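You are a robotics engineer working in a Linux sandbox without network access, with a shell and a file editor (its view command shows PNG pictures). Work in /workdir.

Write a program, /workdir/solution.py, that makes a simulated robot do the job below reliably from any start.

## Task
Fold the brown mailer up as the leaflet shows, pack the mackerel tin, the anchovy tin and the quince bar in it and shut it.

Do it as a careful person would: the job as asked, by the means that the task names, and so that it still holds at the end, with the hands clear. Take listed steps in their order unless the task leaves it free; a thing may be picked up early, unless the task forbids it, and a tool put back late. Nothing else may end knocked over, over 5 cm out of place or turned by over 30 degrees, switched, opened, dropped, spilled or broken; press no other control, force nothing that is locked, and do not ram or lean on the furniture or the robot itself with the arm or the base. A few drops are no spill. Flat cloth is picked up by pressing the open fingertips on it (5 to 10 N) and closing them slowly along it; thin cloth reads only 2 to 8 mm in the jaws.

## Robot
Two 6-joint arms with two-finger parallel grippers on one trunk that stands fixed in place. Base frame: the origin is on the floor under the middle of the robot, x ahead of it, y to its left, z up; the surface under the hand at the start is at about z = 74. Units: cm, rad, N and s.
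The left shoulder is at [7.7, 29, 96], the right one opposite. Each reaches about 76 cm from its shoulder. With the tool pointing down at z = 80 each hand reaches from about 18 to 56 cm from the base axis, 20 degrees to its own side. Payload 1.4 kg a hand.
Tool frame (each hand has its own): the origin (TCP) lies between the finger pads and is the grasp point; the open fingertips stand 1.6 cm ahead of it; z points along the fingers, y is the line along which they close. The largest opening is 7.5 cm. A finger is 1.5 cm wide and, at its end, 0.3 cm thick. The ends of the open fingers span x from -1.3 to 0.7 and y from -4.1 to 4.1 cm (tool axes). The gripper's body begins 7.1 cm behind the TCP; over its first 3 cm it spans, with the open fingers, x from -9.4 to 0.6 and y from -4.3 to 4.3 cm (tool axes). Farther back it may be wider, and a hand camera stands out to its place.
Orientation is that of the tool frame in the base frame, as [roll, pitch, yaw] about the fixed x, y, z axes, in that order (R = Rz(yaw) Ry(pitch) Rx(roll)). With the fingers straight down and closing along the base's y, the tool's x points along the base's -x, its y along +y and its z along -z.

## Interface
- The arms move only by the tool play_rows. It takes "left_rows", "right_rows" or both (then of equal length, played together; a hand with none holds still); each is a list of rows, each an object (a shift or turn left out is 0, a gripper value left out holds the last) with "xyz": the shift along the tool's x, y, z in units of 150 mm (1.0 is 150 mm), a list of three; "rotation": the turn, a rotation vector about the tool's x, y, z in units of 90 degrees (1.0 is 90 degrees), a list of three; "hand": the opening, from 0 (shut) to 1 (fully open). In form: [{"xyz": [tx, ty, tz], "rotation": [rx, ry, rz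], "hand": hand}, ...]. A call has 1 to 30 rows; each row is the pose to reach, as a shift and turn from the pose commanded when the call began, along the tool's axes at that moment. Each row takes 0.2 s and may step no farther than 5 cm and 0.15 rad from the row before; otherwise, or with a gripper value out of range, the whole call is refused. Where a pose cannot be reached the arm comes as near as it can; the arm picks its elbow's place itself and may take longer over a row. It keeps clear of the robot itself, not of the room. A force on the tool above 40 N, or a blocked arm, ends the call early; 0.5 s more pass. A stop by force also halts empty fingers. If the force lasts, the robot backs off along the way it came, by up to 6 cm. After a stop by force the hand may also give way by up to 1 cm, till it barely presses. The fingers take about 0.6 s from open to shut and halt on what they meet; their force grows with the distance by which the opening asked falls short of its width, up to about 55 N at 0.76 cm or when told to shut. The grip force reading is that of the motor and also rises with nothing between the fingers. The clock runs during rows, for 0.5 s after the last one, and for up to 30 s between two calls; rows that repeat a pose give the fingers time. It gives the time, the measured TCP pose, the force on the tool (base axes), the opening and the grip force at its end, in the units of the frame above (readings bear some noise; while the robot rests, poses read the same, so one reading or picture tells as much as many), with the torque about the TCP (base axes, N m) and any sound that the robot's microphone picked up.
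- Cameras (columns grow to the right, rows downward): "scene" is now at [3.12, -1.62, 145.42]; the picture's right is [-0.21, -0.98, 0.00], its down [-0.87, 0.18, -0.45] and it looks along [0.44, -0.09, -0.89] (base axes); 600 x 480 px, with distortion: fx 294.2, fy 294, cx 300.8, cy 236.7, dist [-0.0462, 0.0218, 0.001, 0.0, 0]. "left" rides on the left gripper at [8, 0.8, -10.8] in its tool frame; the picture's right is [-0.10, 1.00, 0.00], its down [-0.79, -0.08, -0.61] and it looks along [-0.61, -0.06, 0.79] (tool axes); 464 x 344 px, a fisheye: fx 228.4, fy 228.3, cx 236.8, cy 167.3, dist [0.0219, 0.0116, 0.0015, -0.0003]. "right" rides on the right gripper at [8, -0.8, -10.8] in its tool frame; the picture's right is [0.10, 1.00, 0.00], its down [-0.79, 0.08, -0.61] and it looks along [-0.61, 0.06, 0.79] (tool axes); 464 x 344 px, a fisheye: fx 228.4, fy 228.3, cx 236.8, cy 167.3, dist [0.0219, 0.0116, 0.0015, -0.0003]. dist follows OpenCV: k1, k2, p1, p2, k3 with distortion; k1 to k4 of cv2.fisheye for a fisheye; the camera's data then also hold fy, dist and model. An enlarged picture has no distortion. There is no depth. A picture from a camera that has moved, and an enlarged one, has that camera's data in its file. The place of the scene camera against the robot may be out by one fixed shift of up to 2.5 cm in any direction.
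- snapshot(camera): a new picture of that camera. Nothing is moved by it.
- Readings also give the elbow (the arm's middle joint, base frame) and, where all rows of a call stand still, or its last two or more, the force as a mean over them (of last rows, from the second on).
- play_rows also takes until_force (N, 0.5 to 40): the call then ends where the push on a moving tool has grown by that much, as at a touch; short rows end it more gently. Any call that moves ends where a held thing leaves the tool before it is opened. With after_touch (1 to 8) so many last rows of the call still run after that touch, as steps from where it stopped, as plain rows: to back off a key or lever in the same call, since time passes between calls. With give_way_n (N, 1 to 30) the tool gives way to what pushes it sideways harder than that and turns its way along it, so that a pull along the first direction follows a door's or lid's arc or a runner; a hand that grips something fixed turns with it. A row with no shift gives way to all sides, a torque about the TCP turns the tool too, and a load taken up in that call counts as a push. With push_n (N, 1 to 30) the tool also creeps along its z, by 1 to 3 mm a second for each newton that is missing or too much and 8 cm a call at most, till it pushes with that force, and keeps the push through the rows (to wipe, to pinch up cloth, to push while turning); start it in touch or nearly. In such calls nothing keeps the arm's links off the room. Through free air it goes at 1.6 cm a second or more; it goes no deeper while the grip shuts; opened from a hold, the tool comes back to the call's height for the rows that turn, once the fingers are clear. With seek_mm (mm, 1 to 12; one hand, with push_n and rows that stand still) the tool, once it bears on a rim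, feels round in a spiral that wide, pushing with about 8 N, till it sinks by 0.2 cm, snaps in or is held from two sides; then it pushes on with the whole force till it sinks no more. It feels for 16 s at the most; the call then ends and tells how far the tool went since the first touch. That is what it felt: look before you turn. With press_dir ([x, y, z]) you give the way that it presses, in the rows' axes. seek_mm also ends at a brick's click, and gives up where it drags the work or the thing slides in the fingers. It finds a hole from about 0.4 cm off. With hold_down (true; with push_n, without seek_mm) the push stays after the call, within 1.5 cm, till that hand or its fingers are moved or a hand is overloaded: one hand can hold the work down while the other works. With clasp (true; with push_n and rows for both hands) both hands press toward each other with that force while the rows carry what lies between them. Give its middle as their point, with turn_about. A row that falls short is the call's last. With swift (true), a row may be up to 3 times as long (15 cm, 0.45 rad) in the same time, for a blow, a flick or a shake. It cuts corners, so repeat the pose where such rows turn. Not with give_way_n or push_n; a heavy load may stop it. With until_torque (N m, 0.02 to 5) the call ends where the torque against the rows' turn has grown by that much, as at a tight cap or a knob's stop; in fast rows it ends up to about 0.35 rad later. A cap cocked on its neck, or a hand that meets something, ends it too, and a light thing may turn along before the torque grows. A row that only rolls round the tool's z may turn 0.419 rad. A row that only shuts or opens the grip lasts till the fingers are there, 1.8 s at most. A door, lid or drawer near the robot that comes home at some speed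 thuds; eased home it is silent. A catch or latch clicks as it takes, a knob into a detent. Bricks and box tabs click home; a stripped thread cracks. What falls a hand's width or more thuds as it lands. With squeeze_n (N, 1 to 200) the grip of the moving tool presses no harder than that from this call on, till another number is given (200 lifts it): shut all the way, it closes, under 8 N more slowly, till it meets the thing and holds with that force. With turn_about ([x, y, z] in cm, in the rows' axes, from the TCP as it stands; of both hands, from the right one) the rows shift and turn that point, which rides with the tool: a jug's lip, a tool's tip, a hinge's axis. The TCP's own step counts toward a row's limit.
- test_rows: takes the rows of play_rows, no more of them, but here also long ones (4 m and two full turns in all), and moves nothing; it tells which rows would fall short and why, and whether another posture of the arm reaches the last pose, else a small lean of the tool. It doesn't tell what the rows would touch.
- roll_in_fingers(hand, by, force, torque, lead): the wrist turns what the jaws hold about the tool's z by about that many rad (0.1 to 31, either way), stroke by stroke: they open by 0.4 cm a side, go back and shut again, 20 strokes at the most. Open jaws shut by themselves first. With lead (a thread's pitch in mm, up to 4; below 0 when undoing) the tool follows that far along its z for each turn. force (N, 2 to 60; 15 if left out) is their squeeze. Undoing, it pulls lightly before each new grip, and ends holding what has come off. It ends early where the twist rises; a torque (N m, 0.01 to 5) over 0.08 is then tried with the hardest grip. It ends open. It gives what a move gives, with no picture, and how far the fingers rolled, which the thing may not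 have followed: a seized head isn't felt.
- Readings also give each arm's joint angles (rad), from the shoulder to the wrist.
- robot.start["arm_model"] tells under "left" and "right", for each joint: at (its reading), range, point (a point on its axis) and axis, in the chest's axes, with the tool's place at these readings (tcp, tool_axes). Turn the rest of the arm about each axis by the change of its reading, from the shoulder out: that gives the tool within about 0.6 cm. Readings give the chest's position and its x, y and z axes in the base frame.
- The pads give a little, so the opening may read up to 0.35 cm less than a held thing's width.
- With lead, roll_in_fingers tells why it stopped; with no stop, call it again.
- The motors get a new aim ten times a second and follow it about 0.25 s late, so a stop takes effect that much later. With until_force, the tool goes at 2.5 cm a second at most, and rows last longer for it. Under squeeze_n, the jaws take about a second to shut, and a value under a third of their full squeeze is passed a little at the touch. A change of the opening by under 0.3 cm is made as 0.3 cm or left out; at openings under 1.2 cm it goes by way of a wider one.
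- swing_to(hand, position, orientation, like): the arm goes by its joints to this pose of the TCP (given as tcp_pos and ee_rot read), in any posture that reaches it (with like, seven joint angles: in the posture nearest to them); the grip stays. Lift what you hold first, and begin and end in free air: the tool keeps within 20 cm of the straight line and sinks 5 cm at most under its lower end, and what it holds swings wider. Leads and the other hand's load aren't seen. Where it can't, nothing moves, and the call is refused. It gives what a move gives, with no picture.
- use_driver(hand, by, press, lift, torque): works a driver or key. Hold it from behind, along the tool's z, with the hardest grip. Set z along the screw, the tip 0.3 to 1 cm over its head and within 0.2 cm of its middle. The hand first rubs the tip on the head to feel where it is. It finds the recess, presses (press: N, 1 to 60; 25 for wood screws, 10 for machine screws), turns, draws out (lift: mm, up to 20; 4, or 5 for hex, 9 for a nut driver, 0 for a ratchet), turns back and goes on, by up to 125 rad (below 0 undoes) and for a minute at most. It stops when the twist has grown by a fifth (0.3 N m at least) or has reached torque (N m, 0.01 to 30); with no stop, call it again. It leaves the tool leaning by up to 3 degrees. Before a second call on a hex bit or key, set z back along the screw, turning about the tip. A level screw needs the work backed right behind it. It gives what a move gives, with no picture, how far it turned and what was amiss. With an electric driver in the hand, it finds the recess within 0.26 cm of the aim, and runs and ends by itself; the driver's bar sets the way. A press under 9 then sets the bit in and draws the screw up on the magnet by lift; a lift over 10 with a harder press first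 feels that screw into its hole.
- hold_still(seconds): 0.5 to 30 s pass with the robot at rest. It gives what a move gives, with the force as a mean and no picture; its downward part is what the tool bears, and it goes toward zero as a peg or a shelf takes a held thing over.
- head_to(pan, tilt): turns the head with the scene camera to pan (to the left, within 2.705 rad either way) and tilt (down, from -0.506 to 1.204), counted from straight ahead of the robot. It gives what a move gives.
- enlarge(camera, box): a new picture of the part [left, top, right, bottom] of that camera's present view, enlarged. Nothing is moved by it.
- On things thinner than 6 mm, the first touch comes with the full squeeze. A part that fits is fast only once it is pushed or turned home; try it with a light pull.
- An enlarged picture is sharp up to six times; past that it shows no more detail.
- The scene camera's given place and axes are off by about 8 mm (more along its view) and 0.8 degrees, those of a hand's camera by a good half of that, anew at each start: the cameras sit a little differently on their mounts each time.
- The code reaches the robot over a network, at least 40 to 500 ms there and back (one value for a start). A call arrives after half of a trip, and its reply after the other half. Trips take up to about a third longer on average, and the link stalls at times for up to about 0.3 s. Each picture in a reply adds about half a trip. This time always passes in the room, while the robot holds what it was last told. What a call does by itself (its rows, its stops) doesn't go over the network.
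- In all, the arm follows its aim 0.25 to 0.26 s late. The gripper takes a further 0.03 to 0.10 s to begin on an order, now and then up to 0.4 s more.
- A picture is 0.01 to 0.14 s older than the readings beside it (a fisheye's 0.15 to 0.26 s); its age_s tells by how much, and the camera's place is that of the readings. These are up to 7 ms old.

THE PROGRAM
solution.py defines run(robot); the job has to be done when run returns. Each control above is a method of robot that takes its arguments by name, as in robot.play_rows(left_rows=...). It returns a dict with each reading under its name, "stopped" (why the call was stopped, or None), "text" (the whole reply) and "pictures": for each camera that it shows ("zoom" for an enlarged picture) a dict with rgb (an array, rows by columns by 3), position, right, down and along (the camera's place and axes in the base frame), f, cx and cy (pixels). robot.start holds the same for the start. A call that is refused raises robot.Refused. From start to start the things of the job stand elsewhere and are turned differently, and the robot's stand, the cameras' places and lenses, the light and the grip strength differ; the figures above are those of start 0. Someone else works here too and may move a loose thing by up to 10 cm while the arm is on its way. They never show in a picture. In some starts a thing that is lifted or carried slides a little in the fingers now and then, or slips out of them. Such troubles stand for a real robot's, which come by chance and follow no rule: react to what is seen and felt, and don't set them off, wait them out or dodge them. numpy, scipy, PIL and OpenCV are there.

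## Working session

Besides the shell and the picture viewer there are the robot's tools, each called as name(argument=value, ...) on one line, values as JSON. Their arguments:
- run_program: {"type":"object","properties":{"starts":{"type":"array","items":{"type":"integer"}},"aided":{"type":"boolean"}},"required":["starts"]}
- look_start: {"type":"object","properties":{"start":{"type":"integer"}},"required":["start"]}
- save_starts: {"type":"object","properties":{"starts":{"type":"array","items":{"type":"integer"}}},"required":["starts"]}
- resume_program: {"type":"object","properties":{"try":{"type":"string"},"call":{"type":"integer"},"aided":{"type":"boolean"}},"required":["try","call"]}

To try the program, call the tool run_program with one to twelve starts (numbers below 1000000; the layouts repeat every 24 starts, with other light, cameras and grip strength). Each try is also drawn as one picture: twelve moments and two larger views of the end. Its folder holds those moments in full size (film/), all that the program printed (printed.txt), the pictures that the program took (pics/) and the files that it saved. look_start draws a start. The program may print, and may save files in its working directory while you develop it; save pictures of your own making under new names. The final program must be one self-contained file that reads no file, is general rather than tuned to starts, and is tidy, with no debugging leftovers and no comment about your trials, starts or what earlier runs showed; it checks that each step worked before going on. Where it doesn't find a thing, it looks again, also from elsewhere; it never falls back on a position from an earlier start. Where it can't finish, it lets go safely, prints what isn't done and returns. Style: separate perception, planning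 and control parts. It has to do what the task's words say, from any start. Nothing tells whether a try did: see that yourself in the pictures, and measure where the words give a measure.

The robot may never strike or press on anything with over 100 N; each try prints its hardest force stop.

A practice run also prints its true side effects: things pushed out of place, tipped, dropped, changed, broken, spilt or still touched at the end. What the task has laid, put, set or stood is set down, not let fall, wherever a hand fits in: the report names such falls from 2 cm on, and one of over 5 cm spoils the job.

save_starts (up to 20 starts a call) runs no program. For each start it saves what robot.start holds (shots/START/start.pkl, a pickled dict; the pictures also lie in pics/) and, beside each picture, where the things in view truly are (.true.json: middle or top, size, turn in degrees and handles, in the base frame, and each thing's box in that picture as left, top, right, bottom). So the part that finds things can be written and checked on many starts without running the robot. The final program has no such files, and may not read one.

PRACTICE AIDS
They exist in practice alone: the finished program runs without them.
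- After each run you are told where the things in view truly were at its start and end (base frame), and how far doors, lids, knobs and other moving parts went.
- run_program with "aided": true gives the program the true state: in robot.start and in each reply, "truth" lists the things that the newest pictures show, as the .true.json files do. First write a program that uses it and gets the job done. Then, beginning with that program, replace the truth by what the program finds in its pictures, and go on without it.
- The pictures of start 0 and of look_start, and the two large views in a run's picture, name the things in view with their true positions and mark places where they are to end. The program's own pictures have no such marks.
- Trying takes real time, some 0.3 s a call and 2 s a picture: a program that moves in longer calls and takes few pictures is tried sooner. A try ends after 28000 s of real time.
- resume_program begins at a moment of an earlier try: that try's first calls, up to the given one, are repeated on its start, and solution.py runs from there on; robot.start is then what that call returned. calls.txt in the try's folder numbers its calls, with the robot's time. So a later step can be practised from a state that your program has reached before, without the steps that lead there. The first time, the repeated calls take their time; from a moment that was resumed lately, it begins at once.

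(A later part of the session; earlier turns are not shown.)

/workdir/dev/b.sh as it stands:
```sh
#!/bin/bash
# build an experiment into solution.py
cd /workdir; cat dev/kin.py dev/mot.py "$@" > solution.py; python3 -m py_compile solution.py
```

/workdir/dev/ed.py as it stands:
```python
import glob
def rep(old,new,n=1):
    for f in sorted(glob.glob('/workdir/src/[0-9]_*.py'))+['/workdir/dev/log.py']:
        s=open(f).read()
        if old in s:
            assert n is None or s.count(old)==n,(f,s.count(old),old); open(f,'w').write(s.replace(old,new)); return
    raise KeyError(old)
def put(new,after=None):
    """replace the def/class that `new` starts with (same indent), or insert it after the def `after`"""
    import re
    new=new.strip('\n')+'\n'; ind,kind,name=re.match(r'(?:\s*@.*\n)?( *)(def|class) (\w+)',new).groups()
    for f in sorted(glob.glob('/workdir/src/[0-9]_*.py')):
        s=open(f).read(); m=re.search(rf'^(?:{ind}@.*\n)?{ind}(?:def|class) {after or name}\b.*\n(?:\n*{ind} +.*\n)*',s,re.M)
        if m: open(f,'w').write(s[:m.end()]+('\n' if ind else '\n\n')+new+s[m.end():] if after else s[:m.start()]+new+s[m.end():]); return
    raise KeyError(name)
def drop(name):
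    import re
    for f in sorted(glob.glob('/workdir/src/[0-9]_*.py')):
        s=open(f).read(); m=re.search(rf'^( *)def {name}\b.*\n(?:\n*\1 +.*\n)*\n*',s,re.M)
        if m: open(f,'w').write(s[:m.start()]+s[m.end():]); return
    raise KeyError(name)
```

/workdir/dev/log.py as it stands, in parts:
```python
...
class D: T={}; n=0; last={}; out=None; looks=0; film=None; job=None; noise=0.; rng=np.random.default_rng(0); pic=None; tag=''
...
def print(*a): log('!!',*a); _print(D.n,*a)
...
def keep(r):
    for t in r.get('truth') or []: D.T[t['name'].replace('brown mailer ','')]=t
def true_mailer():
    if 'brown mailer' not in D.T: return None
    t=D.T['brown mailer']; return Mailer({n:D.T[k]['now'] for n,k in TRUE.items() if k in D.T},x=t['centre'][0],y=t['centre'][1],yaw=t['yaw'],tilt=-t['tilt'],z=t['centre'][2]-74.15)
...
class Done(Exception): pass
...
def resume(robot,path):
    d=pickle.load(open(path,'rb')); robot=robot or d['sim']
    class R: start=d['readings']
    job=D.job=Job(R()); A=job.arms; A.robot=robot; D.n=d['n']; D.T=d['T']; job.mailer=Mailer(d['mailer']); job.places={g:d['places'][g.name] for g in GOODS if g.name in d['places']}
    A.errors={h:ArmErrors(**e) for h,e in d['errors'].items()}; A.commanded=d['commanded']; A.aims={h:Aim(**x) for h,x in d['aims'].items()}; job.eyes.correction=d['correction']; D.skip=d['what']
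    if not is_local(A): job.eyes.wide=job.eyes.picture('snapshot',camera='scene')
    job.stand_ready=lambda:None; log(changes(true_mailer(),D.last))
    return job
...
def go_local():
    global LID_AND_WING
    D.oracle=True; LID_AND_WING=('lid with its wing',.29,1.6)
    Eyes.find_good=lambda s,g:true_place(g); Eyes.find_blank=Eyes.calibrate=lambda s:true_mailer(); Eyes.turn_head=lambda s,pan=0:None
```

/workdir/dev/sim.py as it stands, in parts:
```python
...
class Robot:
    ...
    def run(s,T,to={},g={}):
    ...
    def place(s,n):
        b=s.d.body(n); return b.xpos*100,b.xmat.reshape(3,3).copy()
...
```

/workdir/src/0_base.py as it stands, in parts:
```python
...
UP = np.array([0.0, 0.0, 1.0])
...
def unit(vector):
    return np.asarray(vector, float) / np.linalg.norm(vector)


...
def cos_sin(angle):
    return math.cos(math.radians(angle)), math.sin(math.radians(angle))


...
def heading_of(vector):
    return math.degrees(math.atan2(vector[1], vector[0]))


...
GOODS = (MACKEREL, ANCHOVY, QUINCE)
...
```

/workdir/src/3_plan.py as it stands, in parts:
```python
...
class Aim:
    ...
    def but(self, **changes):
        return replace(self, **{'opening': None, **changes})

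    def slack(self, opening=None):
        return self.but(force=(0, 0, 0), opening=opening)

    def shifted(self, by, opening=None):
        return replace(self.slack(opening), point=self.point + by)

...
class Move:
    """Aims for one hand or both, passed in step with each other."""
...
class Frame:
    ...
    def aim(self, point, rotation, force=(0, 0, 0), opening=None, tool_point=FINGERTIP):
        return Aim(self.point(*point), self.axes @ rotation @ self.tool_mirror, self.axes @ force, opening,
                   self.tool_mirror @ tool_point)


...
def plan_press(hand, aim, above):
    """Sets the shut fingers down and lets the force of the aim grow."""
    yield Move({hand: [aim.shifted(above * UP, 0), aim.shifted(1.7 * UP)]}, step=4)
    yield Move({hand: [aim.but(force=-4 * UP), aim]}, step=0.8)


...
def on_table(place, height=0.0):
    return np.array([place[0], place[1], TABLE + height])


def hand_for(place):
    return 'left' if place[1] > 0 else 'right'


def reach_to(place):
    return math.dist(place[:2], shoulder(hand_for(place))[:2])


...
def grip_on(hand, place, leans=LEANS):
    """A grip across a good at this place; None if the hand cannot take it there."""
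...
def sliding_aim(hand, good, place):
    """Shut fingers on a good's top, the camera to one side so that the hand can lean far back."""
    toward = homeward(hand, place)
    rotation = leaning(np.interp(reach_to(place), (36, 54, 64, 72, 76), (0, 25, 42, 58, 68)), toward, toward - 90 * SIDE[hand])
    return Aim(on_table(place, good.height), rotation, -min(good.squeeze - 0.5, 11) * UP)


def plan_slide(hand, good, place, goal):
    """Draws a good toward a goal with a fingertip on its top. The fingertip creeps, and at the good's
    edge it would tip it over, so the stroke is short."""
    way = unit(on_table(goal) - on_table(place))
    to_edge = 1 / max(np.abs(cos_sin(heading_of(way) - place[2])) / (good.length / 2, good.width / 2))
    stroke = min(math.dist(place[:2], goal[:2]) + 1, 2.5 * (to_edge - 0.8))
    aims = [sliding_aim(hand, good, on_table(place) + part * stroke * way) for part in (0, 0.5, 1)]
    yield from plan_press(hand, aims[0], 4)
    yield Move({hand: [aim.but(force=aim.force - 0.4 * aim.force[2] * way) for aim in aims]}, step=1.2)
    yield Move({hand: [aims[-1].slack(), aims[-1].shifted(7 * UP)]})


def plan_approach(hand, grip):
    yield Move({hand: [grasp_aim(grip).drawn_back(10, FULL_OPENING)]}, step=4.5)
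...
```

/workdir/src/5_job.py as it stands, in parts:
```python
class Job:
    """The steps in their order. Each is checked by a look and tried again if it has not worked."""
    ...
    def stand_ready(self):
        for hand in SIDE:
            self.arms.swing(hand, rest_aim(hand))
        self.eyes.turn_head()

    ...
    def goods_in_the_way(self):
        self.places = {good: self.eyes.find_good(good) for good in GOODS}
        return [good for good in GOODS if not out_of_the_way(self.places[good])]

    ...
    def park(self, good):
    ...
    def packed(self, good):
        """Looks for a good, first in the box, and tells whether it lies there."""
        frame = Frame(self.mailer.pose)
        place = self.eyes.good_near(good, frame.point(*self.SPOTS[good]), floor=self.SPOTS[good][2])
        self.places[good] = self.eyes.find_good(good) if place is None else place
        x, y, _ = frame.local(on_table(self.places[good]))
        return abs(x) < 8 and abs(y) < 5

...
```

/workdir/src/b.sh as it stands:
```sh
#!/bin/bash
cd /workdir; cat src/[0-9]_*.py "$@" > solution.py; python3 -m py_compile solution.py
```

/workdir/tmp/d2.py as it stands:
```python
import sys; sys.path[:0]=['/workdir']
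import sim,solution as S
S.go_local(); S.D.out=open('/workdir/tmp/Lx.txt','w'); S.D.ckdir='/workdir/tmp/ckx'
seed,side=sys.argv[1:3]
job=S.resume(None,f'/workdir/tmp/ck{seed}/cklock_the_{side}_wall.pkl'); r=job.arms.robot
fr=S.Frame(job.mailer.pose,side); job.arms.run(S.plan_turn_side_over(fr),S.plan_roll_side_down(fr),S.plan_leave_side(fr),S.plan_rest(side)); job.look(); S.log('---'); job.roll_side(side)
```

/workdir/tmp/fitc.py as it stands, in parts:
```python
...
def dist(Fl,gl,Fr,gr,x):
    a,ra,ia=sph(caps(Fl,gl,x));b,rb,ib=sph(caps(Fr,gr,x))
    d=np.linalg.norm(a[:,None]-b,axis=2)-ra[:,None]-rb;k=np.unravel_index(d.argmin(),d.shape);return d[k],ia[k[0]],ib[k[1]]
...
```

```bash
cd /workdir && sed -i 's/S.plan_roll_side_down(fr),/list(S.plan_roll_side_down(fr))[:1],/' tmp/d2.py && ./py tmp/d2.py 2 right; dev/lg x 0 999 130 | grep -v "turn_side\|lock_side[02]" | sed -n 3,12p; cat > tmp/d3.py <<'E'
import sys; sys.path[:0]=['/workdir']
import sim,solution as S,numpy as np
S.go_local(); S.D.out=open('/dev/null','w'); S.D.ckdir='/workdir/tmp/ckx'
job=S.resume(None,f'/workdir/tmp/ck11/ckpack_the_anchovy_tin.pkl'); r=job.arms.robot; job.packed(S.ANCHOVY); run=r.run
def run2(*a):
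    run(*a); p,R=r.place('anchovy tin'); t=r.d.body('left'); tip=t.xpos*100+t.xmat.reshape(3,3)@S.FINGERTIP
    f={k[0][5:]:round(x,1) for k,x in r.now.items() if 'anchovy tin' in k}
    if f: print((R.T@(tip-p)).round(1),p.round(1),*[f'{k}:{x}' for k,x in f.items()])
r.run=run2; job.park(S.ANCHOVY)
E
./py tmp/d3.py | awk 'NR%2==1' | head -14
```

```text
177 leave_side0 rfe=89 ro=45 rt=49 ri=22 |r 10.5,-4.6,11.1 d-0.2,-0.1,-0.6   r.body>r.inner:1
178 rest0 |r 42.0,-10.8,19.6 d-0.4,0.1,-0.4
---
180 regain_side0 ro=60 rt=56 ri=26 |r 14.3,-0.3,2.6 d-0.6,0.7,0.6 |l -3.2,-6.4,3.3 w0.26
181 regain_side1 ro=90 rt=50 ri=23 |r 10.6,-0.5,4.9
182 roll_side_down0 rt=97 ri=51 |r 10.5,-0.8,2.3 w3.41
   heard heard: click, click
183 roll_side_down1 rt=80 ri=99 |r 10.5,-1.6,0.7 d-0.3,-0.6,-0.8 w1.27
184 leave_side0 |r 10.7,-4.8,11.1 d-0.1,-0.1,-0.7
185 rest0 |r 42.2,-10.9,19.6 d-0.4,0.1,-0.4
[0.3 0.6 1. ] [64.1 35.8 74.9] tip-1:2.2
[0.3 0.6 1. ] [64.1 35.8 74.9] tip-1:5.1
[0.3 0.6 1. ] [64.1 35.8 74.9] tip-1:6.9
[0.3 0.6 1. ] [64.1 35.8 74.9] tip-1:8.6
[0.3 0.6 1. ] [64.1 35.8 74.9] tip-1:10.3
[0.3 0.5 1. ] [64.1 35.8 74.9] tip-1:12.1
[0.3 0.5 1. ] [64.1 35.8 74.9] tip-1:12.1
[0.3 0.5 1. ] [64.1 35.8 74.9] tip-1:12.3
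[0.3 0.6 1. ] [64.1 35.8 74.9] tip-1:13.2
[0.4 0.9 1. ] [63.7 35.7 74.9] tip-1:1.2
[0.8 1.5 1. ] [62.7 35.6 74.9] tip-1:3.0
[1.1 1.9 1. ] [61.9 35.3 75.7] tip-1:11.4
```

```bash
cd /workdir && ./py - <<'E'
from ed import *
rep("-min(good.squeeze - 0.5, 11) * UP)","-min(good.squeeze - 0.5, 7) * UP)")
put('''
def plan_slide(hand, good, place, goal):
    """Draws a good toward a goal with a fingertip on the far rim of its top. The fingertip creeps, and
    at the near rim it would tip the good over, so the stroke is short."""
    way = unit(on_table(goal) - on_table(place))
    to_rim = 1 / max(np.abs(cos_sin(heading_of(way) - place[2])) / (good.length / 2 - 0.4, good.width / 2 - 0.4))
    behind = max(part * to_rim for part in (0, 0.4, 0.7, 1) if not part or reach_to(on_table(place) - part * to_rim * way) < 73)
    stroke = min(math.dist(place[:2], goal[:2]) + 1, 1.5 * (behind + to_rim - 0.6) + 1)
    aims = [sliding_aim(hand, good, on_table(place) + (part * stroke - behind) * way) for part in (0, 0.5, 1)]
    yield from plan_press(hand, aims[0], 4)
    yield Move({hand: [aim.but(force=aim.force + 2.5 * way) for aim in aims[1:]]}, step=0.8)
    yield Move({hand: [aims[-1].slack(), aims[-1].shifted(7 * UP)]})
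''')
E
src/b.sh dev/log.py; cat > tmp/d4.py <<'E'
import sys; sys.path[:0]=['/workdir']
import sim,solution as S,numpy as np
S.go_local(); S.D.out=open('/dev/null','w'); S._print=lambda *a:0; out=[]
for seed in range(int(sys.argv[1]),40,2):
    g=np.random.default_rng(seed); good=S.GOODS[seed%3]; sg=-1 if good==S.QUINCE else 1; d=g.uniform(56,73 if sg>0 else 64); a=np.radians(g.uniform(-20,25)); p=(6+d*np.cos(a),sg*(30+d*np.sin(a)),g.uniform(0,180))
    it={'mackerel tin':(40,50,0),'anchovy tin':(46,41,0),'quince bar':(45,-45,0)}; it[good.name]=p
    r=sim.Robot(seed,pose=(38,0,-90),err=.6,items=it); S.keep(r.start); job=S.D.job=S.Job(r); job.stand_ready(); job.mailer=S.true_mailer(); res='many'
    for n in range(10):
        job.goods_in_the_way()
        if S.D.T[good.name]['tilt']>20: res='FLIP'; break
        if S.grip_on(S.hand_for(job.places[good]),job.places[good]) is not None: res=''; break
        try: job.park(good)
        except S.Mishap as m: res=str(m)[:25]; break
    out.append(f'{good.name[0]}{d:.0f}:{n}{res}')
print(*out)
E
./py tmp/d4.py 0 & ./py tmp/d4.py 1; wait
```

```text
m67:1 q58:0 a72:2 m65:4 q59:6 a72:2 m60:0 q63:2 a66:1 m63:1 q58:0 a62:0 m62:3 q60:0 a70:8 m60:0 q57:2 a56:0 m59:0 q60:2
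a65:1 m57:0 q62:4 a67:4 m71:5 q57:2 a71:4 m68:1 q63:8 a63:1 m69:4 q62:0 a59:6 m68:1 q56:4 a71:3 m64:0 q59:0 a68:1 m65:1
```

```bash
cd /workdir && ls && wc -l src/* && cat src/0_base.py
```

```text
__pycache__
dev
log.txt
pics
py
runs
shots
solution.py
src
start0
tmp
  260 src/0_base.py
  293 src/1_percep.py
  700 src/3_plan.py
  283 src/4_arms.py
  267 src/5_job.py
    2 src/b.sh
 1805 total
"""Folds the brown mailer as its leaflet shows, packs two tins and a quince bar in it and shuts it.

The parts are: models (mailer, goods, arms), perception (pictures to poses), planning (poses to
moves) and control (playing the moves, checking each step, trying again).
Lengths are in cm, forces in N, angles in degrees and joint angles in rad.
"""
import itertools
import math
from dataclasses import dataclass, field, replace

import cv2
import numpy as np
from scipy.ndimage import gaussian_filter1d
from scipy.optimize import least_squares
from scipy.spatial.transform import Rotation


class Mishap(Exception):
    """Something did not go as planned."""


# ======================================================================================
# Models
# ======================================================================================

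UP = np.array([0.0, 0.0, 1.0])
TABLE = 74.0
CARD = 0.3
SIDE = {'left': 1, 'right': -1}
OTHER = {'left': 'right', 'right': 'left'}


def unit(vector):
    return np.asarray(vector, float) / np.linalg.norm(vector)


def wrap(angle):
    return (angle + 180) % 360 - 180


def cos_sin(angle):
    return math.cos(math.radians(angle)), math.sin(math.radians(angle))


def level(heading):
    return np.array([*cos_sin(heading), 0.0])


def heading_of(vector):
    return math.degrees(math.atan2(vector[1], vector[0]))


def turned(x=0.0, y=0.0, z=0.0):
    """The rotation that a rotation vector stands for."""
    return cv2.Rodrigues(np.radians([float(x), float(y), float(z)]))[0]


def turn_vector(rotation):
    return np.degrees(Rotation.from_matrix(rotation).as_rotvec())


def ramp(value, low, high):
    return np.clip((value - low) / (high - low), 0, 1)


# ---- The goods

@dataclass(frozen=True)
class Good:
    name: str
    colour: str
    length: float
    width: float
    height: float
    squeeze: float


MACKEREL = Good('mackerel tin', 'green', 10.0, 5.4, 2.0, 18)
ANCHOVY = Good('anchovy tin', 'red', 10.0, 4.6, 1.8, 18)
QUINCE = Good('quince bar', 'yellow', 9.6, 4.4, 1.8, 4.5)
GOODS = (MACKEREL, ANCHOVY, QUINCE)


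# ---- The mailer. Its own frame lies in the middle of its base, x to the right, y toward the lid.

@dataclass(frozen=True)
class Panel:
    parent: str
    hinge: tuple
    axis: tuple
    outline: list


def cut_pattern():
    """The panels as they lie on the flat blank, parents first, outlines anticlockwise."""
    def mirrored(half):
        return half + [(-x, y) for x, y in half[::-1]]

    panels = {
        'base': Panel('', (0, 0, 0), (1, 0, 0), mirrored([(10.33, -6.4), (10.33, 6.4)])),
        'front': Panel('base', (0, -6.4, 0), (-1, 0, 0), mirrored([(10, -12.66), (10, -6.4)])),
        'back': Panel('base', (0, 6.4, 0), (1, 0, 0), mirrored([(10, 6.4), (10, 12.69)])),
        'lid': Panel('back', (0, 12.69, 0), (1, 0, 0), mirrored([(9.2, 12.69), (9.2, 25.13)])),
        'flap': Panel('lid', (0, 25.13, 0), (1, 0, 0), mirrored([(8.8, 25.13), (8.8, 29.2), (8.3, 30.5), (7, 31)])),
    }
    ear = [(10, 6.75), (15.95, 6.75), (15.95, 11), (13.4, 12.3), (10, 12.5)]
    wing = [(9.2, 13), (11.2, 13.55), (12.75, 15), (14, 16.7), (14.65, 18.6), (14.65, 22.8), (9.2, 24.7)]
    for side, m in (('right', 1), ('left', -1)):
        for name, parent, outline in (
                ('front ear', 'front', [(x, -y) for x, y in ear[::-1]]),
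                ('back ear', 'back', ear),
                ('wing', 'lid', wing),
                ('outer', 'base', [(10.33, -6.55), (16.63, -6.55), (16.63, 6.55), (10.33, 6.55)]),
                ('top', f'{side} outer', [(16.63, -6.15), (17.3, -6.15), (17.3, 6.15), (16.63, 6.15)]),
                ('inner', f'{side} top', [(17.3, -6.15), (23.5, -5.85), (23.5, 5.85), (17.3, 6.15)])):
            panels[f'{side} {name}'] = Panel(parent, (m * outline[0][0], 0, 0), (0, -m, 0),
                                             [(m * x, y) for x, y in outline[::m]])
    return panels


PANELS = cut_pattern()
CREASES = list(PANELS)[1:]
PIVOT = np.array([0.0, 5.3, 0.0])  # the middle of the smallest circle round the blank
BLANK_RADIUS = 26.5


class Mailer(dict):
    """The mailer's place (x, y, z, yaw, tilt about its x) and the angle of each crease."""

    def __missing__(self, key):
        return 0.0

    def but(self, changes):
        return Mailer({**self, **changes})

    @property
    def pose(self):
        return np.array([self['x'], self['y'], self['yaw']])

    def placements(self):
        """For each panel, the rotation and shift that take it from the flat blank into the room."""
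        placed = {'base': (turned(z=self['yaw']) @ turned(x=self['tilt']),
                           np.array([self['x'], self['y'], TABLE + CARD / 2 + self['z']]))}
        for name in CREASES:
            panel = PANELS[name]
            rotation, shift = placed[panel.parent]
            bent = rotation @ turned(*np.multiply(panel.axis, self[name])) if self[name] else rotation
            placed[name] = bent, shift + (rotation - bent) @ panel.hinge
        return tuple(np.array(part) for part in zip(*placed.values()))


def distance_to_blank(point):
    """How far a point of the mailer's frame lies outside the flat blank."""
    spot = float(point[0]), float(point[1])
    return -max(cv2.pointPolygonTest(np.float32(panel.outline), spot, True) for panel in PANELS.values())


# ---- The arms

JOINT_LOW = np.array([-2.583, -1.535, 0.34, -1.535, 0.035, -2.059])
JOINT_HIGH = np.array([3.019, 2.059, 3.054, 1.535, 3.106, 2.059])
JOINT_STIFFNESS = np.array([8000.0, 8000, 8000, 1000, 1000, 1000])  # N cm per rad
UPPER_ARM, FOREARM, FOREARM_BEND, WRIST, HAND, CRANK = 26.4, 25.22, 0.24, 7.39, 16.63, 4.42
FINGERTIP = np.array([0.0, 0.0, 1.6])
FULL_OPENING = 7.5
BODY_EDGE = (20.8, 87.0)  # x and z of the front edge of the plate that carries the arms


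def shoulder(hand):
    return np.array([6.0, 30.0 * SIDE[hand], 96.0])


def leaning(tilt, toward, camera):
    """Fingers down, camera on the side `camera`, and then the hand tilted toward the heading `toward`."""
    upright = np.column_stack([level(camera), level(camera - 90), -UP])
    return turned(*tilt * level(toward + 90)) @ upright


def inverse_kinematics(hand, position, rotation):
    """Joint angles with the elbow up, or None where the arm is too short."""
    side, along = SIDE[hand], rotation[:, 2]
    wrist = position - HAND * along - CRANK * rotation[:, 0] - shoulder(hand)
    swing = heading_of(wrist)
    radial, across = level(swing), level(swing + 90)
    pitch = math.atan2(along @ radial, along[2]) % (2 * math.pi)
    out = wrist @ radial - 2.0 - WRIST * math.sin(pitch)
    height = wrist[2] - WRIST * math.cos(pitch)
    cosine = (out ** 2 + height ** 2 - UPPER_ARM ** 2 - FOREARM ** 2) / (2 * UPPER_ARM * FOREARM)
    if abs(cosine) > 1:
        return None
    bend = math.acos(cosine)
    lift = math.atan2(out, height) - math.atan2(FOREARM * math.sin(bend), UPPER_ARM + FOREARM * cosine)
    unrolled = np.cross(across, radial * math.sin(pitch) + UP * math.cos(pitch))
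    roll = math.atan2(rotation[:, 0] @ np.cross(along, unrolled), rotation[:, 0] @ unrolled)
    return np.array([-side * math.radians(swing), lift, bend + FOREARM_BEND, pitch - lift - bend - FOREARM_BEND,
                     math.pi / 2 + side * math.asin(np.clip(along @ across, -1, 1)), -side * roll])


def joint_chain(hand, joints):
    """The six joint axes, a point on each, and the tool's position and rotation."""
    side = SIDE[hand]
    swing = -side * math.degrees(joints[0])
    radial, across = level(swing), level(swing + 90)
    upper, fore, link = (radial * math.sin(pitch) + UP * math.cos(pitch)
                         for pitch in np.cumsum(joints[1:4]) - (0, FOREARM_BEND, 0))
    points = shoulder(hand) + np.cumsum([0 * UP, 2 * radial, UPPER_ARM * upper, FOREARM * fore, WRIST * link, 0 * UP], 0)
    along = link * math.sin(joints[4]) - side * across * math.cos(joints[4])
    unrolled = np.cross(across, link)
    camera = unrolled * math.cos(joints[5]) - side * np.cross(along, unrolled) * math.sin(joints[5])
    axes = np.array([-side * UP, across, across, across, -side * unrolled, -side * along])
    return axes, points, points[-1] + HAND * along + CRANK * camera, np.column_stack([camera, np.cross(along, camera), along])


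def forward_kinematics(hand, joints):
    return joint_chain(hand, joints)[2:]


def joint_margin(joints):
    return -1.0 if joints is None else min((joints - JOINT_LOW).min(), (JOINT_HIGH - joints).min())


def arm_spheres(hand, joints, opening=FULL_OPENING):
    """Centres and radii of spheres that cover a whole arm."""
    axes, (_, top, elbow, wrist, knuckle, _), position, rotation = joint_chain(hand, joints)
    link = unit(knuckle - wrist)
    out = np.cross(link, axes[1])
    rods = [((x, -3.2, -8.1), (x, 3.2, -8.1), 0.9) for x in (-0.6, -4.4, -8.2)]
    rods += [((-4.4, 0, -10), (-4.4, 0, -18), 2.5), ((8, 0, -10.8), (0, 0, -11.3), 1.2)]
    for sign in (1, -1):
        tip, root = (0, sign * (opening / 2 + 0.1), 1.3), sign * (opening / 2 + 1)
        rods += [(tip, (x, root, -5), 0.4) for x in (0, -3, -6)] + [((-0.5, root, -6), (-8.3, root, -6), 0.8)]
    rods = [(position + rotation @ start, position + rotation @ end, radius) for start, end, radius in rods]
    rods += [(knuckle + 0.9 * out + 1.3 * link, knuckle + 6.9 * out + 1.3 * link, 3.3), (wrist, wrist, 4.9),
             (wrist + 2.9 * out, knuckle + 4.1 * out, 3.0), (top, elbow, 4.0),
             (wrist, elbow + 6 * np.cross(unit(wrist - elbow), axes[1]), 4.0)]
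    return np.vstack([np.linspace(start, end, 8) for start, end, _ in rods]), np.repeat([rod[2] for rod in rods], 8)


def body_gap(centres, radii):
    """The least distance of a hand's spheres from the robot's plate."""
    return (np.hypot(np.maximum(centres[:, 0] - BODY_EDGE[0], 0), centres[:, 2] - BODY_EDGE[1]) - radii).min()


@dataclass
class ArmErrors:
    """How an arm truly differs from its readings."""
    hand: str
    offsets: np.ndarray = field(default_factory=lambda: np.zeros(6))
    shift: np.ndarray = field(default_factory=lambda: np.zeros(3))
    camera: np.ndarray = field(default_factory=lambda: np.zeros(6))

    def true_pose(self, joints):
        position, rotation = forward_kinematics(self.hand, joints + self.offsets)
        return position + self.shift, rotation

    def joints_for(self, position, rotation):
        joints = inverse_kinematics(self.hand, position - self.shift, rotation)
        return None if joints is None else joints - self.offsets
```

```bash
cd /workdir && cat src/1_percep.py
```

```text
# ======================================================================================
# Perception
# ======================================================================================

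def nudged(place, change):
    """A camera's place (position, axes as rows), shifted and turned along its own axes."""
    position, axes = place
    return position + change[:3] @ axes, turned(*change[3:]).T @ axes


class View:
    """A picture and the camera that took it. Its tones are brightness, warmth and greenness."""

    def __init__(self, picture):
        self.place = (np.array(picture['position'], float),
                      np.array([picture['right'], picture['down'], picture['along']], float))
        self.focal = np.array([picture['f'], picture.get('fy', picture['f'])], float)
        self.centre = np.array([picture['cx'], picture['cy']], float)
        self.fisheye = picture.get('model') == 'fisheye'
        self.distortion = np.array(picture.get('dist', np.zeros(5)), float)
        smooth = cv2.GaussianBlur(np.asarray(picture['rgb'], np.float32), (0, 0), 0.7)
        red, green, blue = np.log(smooth + 8).transpose(2, 0, 1)
        self.tones = np.dstack([(red + green + blue) / 3, red - blue, green - (red + blue) / 2])
        self.size = np.array(red.shape[::-1])
        self.open = np.zeros(red.shape, np.uint8)
        self.open[4:-4, 4:-4] = 1
        if self.fisheye:
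            rows, columns = np.indices(red.shape)
            self.open[np.hypot(columns - self.size[0] / 2, rows - self.size[1] / 2) > 0.51 * self.size[0]] = 0

    def pixels(self, points, place=None):
        position, axes = place or self.place
        seen, k = (np.asarray(points, float) - position) @ axes.T, self.distortion
        if self.fisheye:
            radius = np.hypot(seen[..., :1], seen[..., 1:2]) + 1e-9
            angle = np.arctan2(radius, seen[..., 2:])
            flat = seen[..., :2] / radius * angle * np.polyval([*k[3::-1], 1], angle ** 2)
        else:
            flat = seen[..., :2] / np.maximum(seen[..., 2:], 1.0)
            flat = flat * np.polyval([k[1], k[0], 1], (flat ** 2).sum(-1, keepdims=True))
        return np.clip(flat * self.focal + self.centre, -9999, 9999)

    def sample(self, image, pixels):
        grid = pixels.reshape(len(pixels), -1, 2).astype(np.float32)
        return cv2.remap(image, grid, None, cv2.INTER_LINEAR).reshape(pixels.shape[:-1] + image.shape[2:])

    def shows(self, pixels):
        return self.sample(self.open, pixels) > 0

    def cover(self, centres, radii):
        """Leave out the parts of the picture that these spheres hide."""
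        depths = np.maximum((centres - self.place[0]) @ self.place[1][2], 1.0)
        for pixel, radius in zip(self.pixels(centres), (1.15 * radii + 0.8) * self.focal[0] / depths):
            cv2.circle(self.open, (int(pixel[0]), int(pixel[1])), int(radius), 0, -1)

    def from_above(self, xs, ys, z):
        """The tones on a level grid (rows follow y), and where the picture shows it."""
        pixels = self.pixels(np.dstack([*np.meshgrid(xs, ys), np.full((len(ys), len(xs)), z)]))
        return self.sample(self.tones, pixels), self.shows(pixels)

    def table_tone(self):
        """The tones of the bare table, which is the coolest large surface ahead of the robot."""
        tones, shown = self.from_above(np.arange(29, 66, 0.5), np.arange(-55, 55, 0.5), TABLE)
        tones = tones[shown]
        if len(tones) < 50:
            raise Mishap('the camera does not show the table')
        tones = tones[tones[:, 0] > np.percentile(tones[:, 0], 70) - 0.5]
        return np.median(tones[tones[:, 1] <= np.percentile(tones[:, 1], 50)], axis=0)


def best_placement(evidence, xs, ys, outlines, band, yaws):
    """Where outlines best enclose the evidence: (contrast to a band round them, x, y, yaw)."""
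    cell = xs[1] - xs[0]
    half = int((np.linalg.norm(np.vstack(outlines), axis=1).max() + band) / cell) + 2
    best = (-np.inf, 0, 0, 0)
    for yaw in yaws:
        shape = np.zeros((2 * half + 1, 2 * half + 1), np.uint8)
        for outline in outlines:
            corners = np.asarray(outline) @ turned(z=yaw)[:2, :2].T / cell + half
            cv2.fillConvexPoly(shape, np.int32(np.round(16 * corners)), 1, shift=4)
        inside = (shape > 0) & (cv2.distanceTransform(shape, cv2.DIST_L2, 5) <= 2 * band / cell)
        around = (shape == 0) & (cv2.distanceTransform(1 - shape, cv2.DIST_L2, 5) <= band / cell)
        scores = cv2.filter2D(np.float32(evidence), -1, inside / inside.sum() - around / around.sum(),
                              borderType=cv2.BORDER_CONSTANT)
        row, column = np.unravel_index(scores.argmax(), scores.shape)
        best = max(best, (float(scores[row, column]), xs[column], ys[row], yaw))
    return best


# ---- The goods

def colour_evidence(tones, colour):
    """From 0 to 1: how clearly tones, taken against the table's, are of a colour."""
    warm, green = tones[..., 1], tones[..., 2]
    if colour == 'green':
        return ramp(green - 0.35 * warm, 0.04, 0.12) * ramp(green, 0.04, 0.1)
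    if colour == 'red':
        return ramp(0.05 * warm - green, 0.03, 0.12) * ramp(warm, 0.2, 0.45)
    return ramp(green - 0.12 * warm, 0.04, 0.1) * ramp(warm, 0.3, 0.6)


def locate_good(view, good, near=None, floor=0.0):
    """A good's x, y and yaw, on the whole table or near a point; None if the view does not show it."""
    if near is None:
        xs, ys, yaws = np.arange(18, 92, 0.5), np.arange(-80, 80, 0.5), range(0, 180, 10)
    else:
        xs, ys, yaws = near[0] + np.arange(-17, 17, 0.15), near[1] + np.arange(-17, 17, 0.15), range(0, 180, 2)
    tones, shown = view.from_above(xs, ys, TABLE + floor + good.height / 2)
    evidence = colour_evidence(tones - view.table_tone(), good.colour) * shown
    outline = np.array([(1, 1), (-1, 1), (-1, -1), (1, -1)]) * (good.length / 2 + 0.2, good.width / 2 + 0.2)
    contrast, *pose = best_placement(evidence, xs, ys, [outline], 1.5, yaws)
    return np.array(pose, float) if contrast > 0.4 else None


# ---- The flat blank

def edge_samples(spacing=0.7):
    """Along the cut edges: points, directions, their panels, and whether they lie on the blank's rim."""
    samples = []
    for index, panel in enumerate(PANELS.values()):
        corners = np.column_stack([panel.outline, np.zeros(len(panel.outline))])
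        for start, end in zip(corners, np.roll(corners, -1, axis=0)):
            count, along = max(1, round(np.linalg.norm(end - start) / spacing)), unit(end - start)
            outward = np.cross(along, UP)
            for point in start + np.outer((np.arange(count) + 0.5) / count, end - start):
                if distance_to_blank(point + 0.1 * outward) > 0.02:
                    samples.append((point, along, index, distance_to_blank(point + 0.8 * outward) > 0.25))
    return tuple(np.array(part) for part in zip(*samples))


EDGE_POINTS, EDGE_DIRECTIONS, EDGE_PANELS, ON_RIM = edge_samples()


def cut_edges(mailer):
    """The sampled cut edges in the room: points, directions along them and outward."""
    rotations, shifts = (part[EDGE_PANELS] for part in mailer.placements())
    points, along, outward = (np.einsum('nij,nj->ni', rotations, vectors)
                              for vectors in (EDGE_POINTS, EDGE_DIRECTIONS, np.cross(EDGE_DIRECTIONS, UP)))
    return points + shifts, along, outward


def rim_of(mailer):
    return tuple(part[ON_RIM] for part in cut_edges(mailer))


def edge_normals(view, edges, place=None):
    """Where edges lie in a picture, their outward normals there and their pixels per cm."""
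    points, along, outward = edges
    pixels = view.pixels(points, place)
    tangents = (view.pixels(points + 0.05 * along, place) - pixels) / 0.05
    scale = np.linalg.norm(tangents, axis=1) + 1e-6
    normals = tangents[:, ::-1] * (1, -1) / scale[:, None]
    away = ((view.pixels(points + 0.05 * outward, place) - pixels) * normals).sum(1)
    return pixels, normals * np.where(away < 0, -1, 1)[:, None], scale


def strongest_step(strength, steps, reach):
    """For each profile across an edge: the offset and the height of its peak, near ones preferred."""
    peak = (strength * np.exp(-0.5 * (steps / reach) ** 2) * (abs(steps) <= reach))[:, 1:-1].argmax(1) + 1
    before, top, after = (strength[np.arange(len(peak)), peak + k] for k in (-1, 0, 1))
    fraction = np.clip(0.5 * (before - after) / np.minimum(before - 2 * top + after, -1e-6), -1, 1)
    return steps[peak] + fraction * (steps[1] - steps[0]), top


def match_rim(view, rim, place, reach):
    """Finds the step from warm card to cool table within `reach` pixels of each point of the rim."""
    pixels, normals, _ = edge_normals(view, rim, place)
    steps = np.arange(-reach - 4, reach + 4.1, 0.5)
    across = pixels[:, None] + steps[:, None] * normals[:, None]
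    sideways = (normals[:, ::-1] * (1, -1))[:, None]
    tones = np.mean([view.sample(view.tones, across + k * sideways) for k in (-1.5, 0, 1.5)], axis=0)
    shown = view.shows(across).all(1)
    brightness = np.percentile(tones[shown, :, 0], 65) if shown.any() else 0
    lit = gaussian_filter1d(np.float32(tones[..., 0] < brightness - 0.65), 3, axis=1) < 0.1
    offsets, heights = strongest_step(-5 * gaussian_filter1d(tones[..., 1], 2, axis=1, order=1) * lit, steps, reach)
    return shown & (heights > 0.07), pixels + offsets[:, None] * normals, normals


def camera_over_blank(view, mailer, place):
    """The camera's true place, if the flat blank lies as given, and the share of its rim that fits."""
    rim = rim_of(mailer)
    for reach in (16, 10, 6, 4, 3):
        found, targets, normals = match_rim(view, rim, place, reach)

        def misses(change):
            off = view.pixels(rim[0][found], nudged(place, change)) - targets[found]
            return np.concatenate([(off * normals[found]).sum(1), change / (2, 2, 2, 5, 5, 5) * reach / 5])

        fit = least_squares(misses, np.zeros(6), loss='cauchy', f_scale=reach / 5)
        place = nudged(place, fit.x)
    return place, (abs(fit.fun[:-6]) < 1.2).sum() / len(found)


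def swivel_onto_blank(view, mailer):
    """The camera's place, turned so that the blank's outline lies roughly on the card in its picture."""
    points, _, outward = rim_of(mailer)
    pairs = np.array([points - 1.2 * outward, points + 1.2 * outward])

    def contrast(place):
        pixels = view.pixels(pairs, place)
        inner, outer = view.sample(view.tones, pixels)
        alike = abs(inner[:, 0] - outer[:, 0]) < 0.6
        return (np.clip(inner[:, 1] - outer[:, 1], -0.3, 0.3) * alike * view.shows(pixels).all(0)).sum()

    swivels = itertools.product(range(-14, 15, 2), range(-14, 15, 2), range(-8, 9, 4))
    return max((nudged(view.place, np.array([0, 0, 0, *swivel])) for swivel in swivels), key=contrast)


def locate_blank(view):
    """The flat blank, searched for on the whole table; None if the view does not show it."""
    xs, ys = np.arange(10, 95, 0.5), np.arange(-65, 65, 0.5)
    tones, shown = view.from_above(xs, ys, TABLE + CARD)
    evidence = np.where(shown, ramp((tones - view.table_tone())[..., 1], 0.08, 0.28), 0.3)
    contrast, x, y, yaw = best_placement(evidence, xs, ys, [p.outline for p in PANELS.values()], 2.0, range(-180, 180, 3))
    return Mailer(x=x, y=y, yaw=yaw) if contrast > 0.5 else None


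# ---- Calibration: the flat blank serves as the target for all three cameras

@dataclass
class Sighting:
    """A hand camera's place as read (in the tool's frame) and as the blank showed it."""
    view: View
    joints: np.ndarray
    mount: tuple
    seen: tuple


def mount_of(view, position, rotation):
    return rotation.T @ (view.place[0] - position), view.place[1] @ rotation


def hand_camera_place(errors, joints, mount):
    position, rotation = errors.true_pose(joints)
    return nudged((position + rotation @ mount[0], mount[1] @ rotation.T), errors.camera)


FINGER_CORNERS = np.array([(0.55, -3.74, 1.6), (0.55, 3.74, 1.6)])


def fingertip_pixels(views, mount):
    """Where a hand's camera shows its open fingertips: the tops of what is dark in all its pictures."""
    brightness = np.percentile([view.tones[..., 0] for view in views], 75, axis=0)
    tips = []
    for column, row in views[0].pixels(FINGER_CORNERS, mount).astype(int) - 25:
        patch = np.exp(brightness[row:row + 60, column:column + 50])
        dark = patch < (np.median(patch[:15]) + patch.min()) / 2
        labels = cv2.connectedComponents(np.uint8(dark))[1]
        rows, columns = np.nonzero(labels == labels.flat[patch.argmin()])
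        tips.append((column + columns[rows <= rows.min() + 1].mean(), row + rows.min() - 0.5))
    return np.array(tips)


def carried_along(place, old, new):
    """A camera's place when it is moved with the mailer from one pose to another."""
    rotation = turned(z=new[2] - old[2])
    return rotation @ (place[0] - (*old[:2], 0)) + (*new[:2], 0), place[1] @ rotation.T


def place_change(place, wanted):
    """The change with which `nudged` takes one place to another."""
    return np.concatenate([place[1] @ (wanted[0] - place[0]), turn_vector(place[1] @ wanted[1].T)])


def fit_arm_errors(sightings, assumed):
    """Each arm's errors, and the blank's true pose, from sightings made with an assumed pose."""
    arm_spread = [0.7, 0.7, 0.7, 3.5, 2, 2] + [0.4] * 3 + [0.3, 0.3, 1.0, 0.4, 0.4, 0.4]
    spread = np.array([5, 5, 5] + 2 * arm_spread)
    tips = {hand: fingertip_pixels([one.view for one in seen], seen[0].mount) for hand, seen in sightings.items()}

    def unpack(values):
        errors = {}
        for hand, part in zip(SIDE, values[3:].reshape(2, -1)):
            # The readings are about right where the hand works, however far the joints are off.
            usual = inverse_kinematics(hand, np.array([36, 15 * SIDE[hand], 88]), leaning(0, 0, 180))
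            offsets = np.radians(part[:6])
            drift = forward_kinematics(hand, usual + offsets)[0] - forward_kinematics(hand, usual)[0]
            errors[hand] = ArmErrors(hand, offsets, part[6:9] - drift, part[9:])
        return errors, assumed + values[:3]

    def misses(scaled):
        errors, pose = unpack(scaled * spread)
        changes = np.array([place_change(hand_camera_place(errors[hand], one.joints, one.mount),
                                         carried_along(one.seen, assumed, pose))
                            for hand in SIDE for one in sightings[hand]]) / (0.15, 0.15, 0.15, 0.3, 0.3, 0.3)
        damping = (1 + (changes ** 2).mean(1, keepdims=True) / 6) ** 0.4
        tips_off = np.ravel([first.view.pixels(FINGER_CORNERS, nudged(first.mount, errors[hand].camera)) - tips[hand]
                             for hand, (first, *_) in sightings.items()])
        return np.concatenate([(changes / damping).ravel(), 3 * np.arcsinh(tips_off / 3), scaled])

    return unpack(least_squares(misses, np.zeros(len(spread)), max_nfev=20).x * spread)
```

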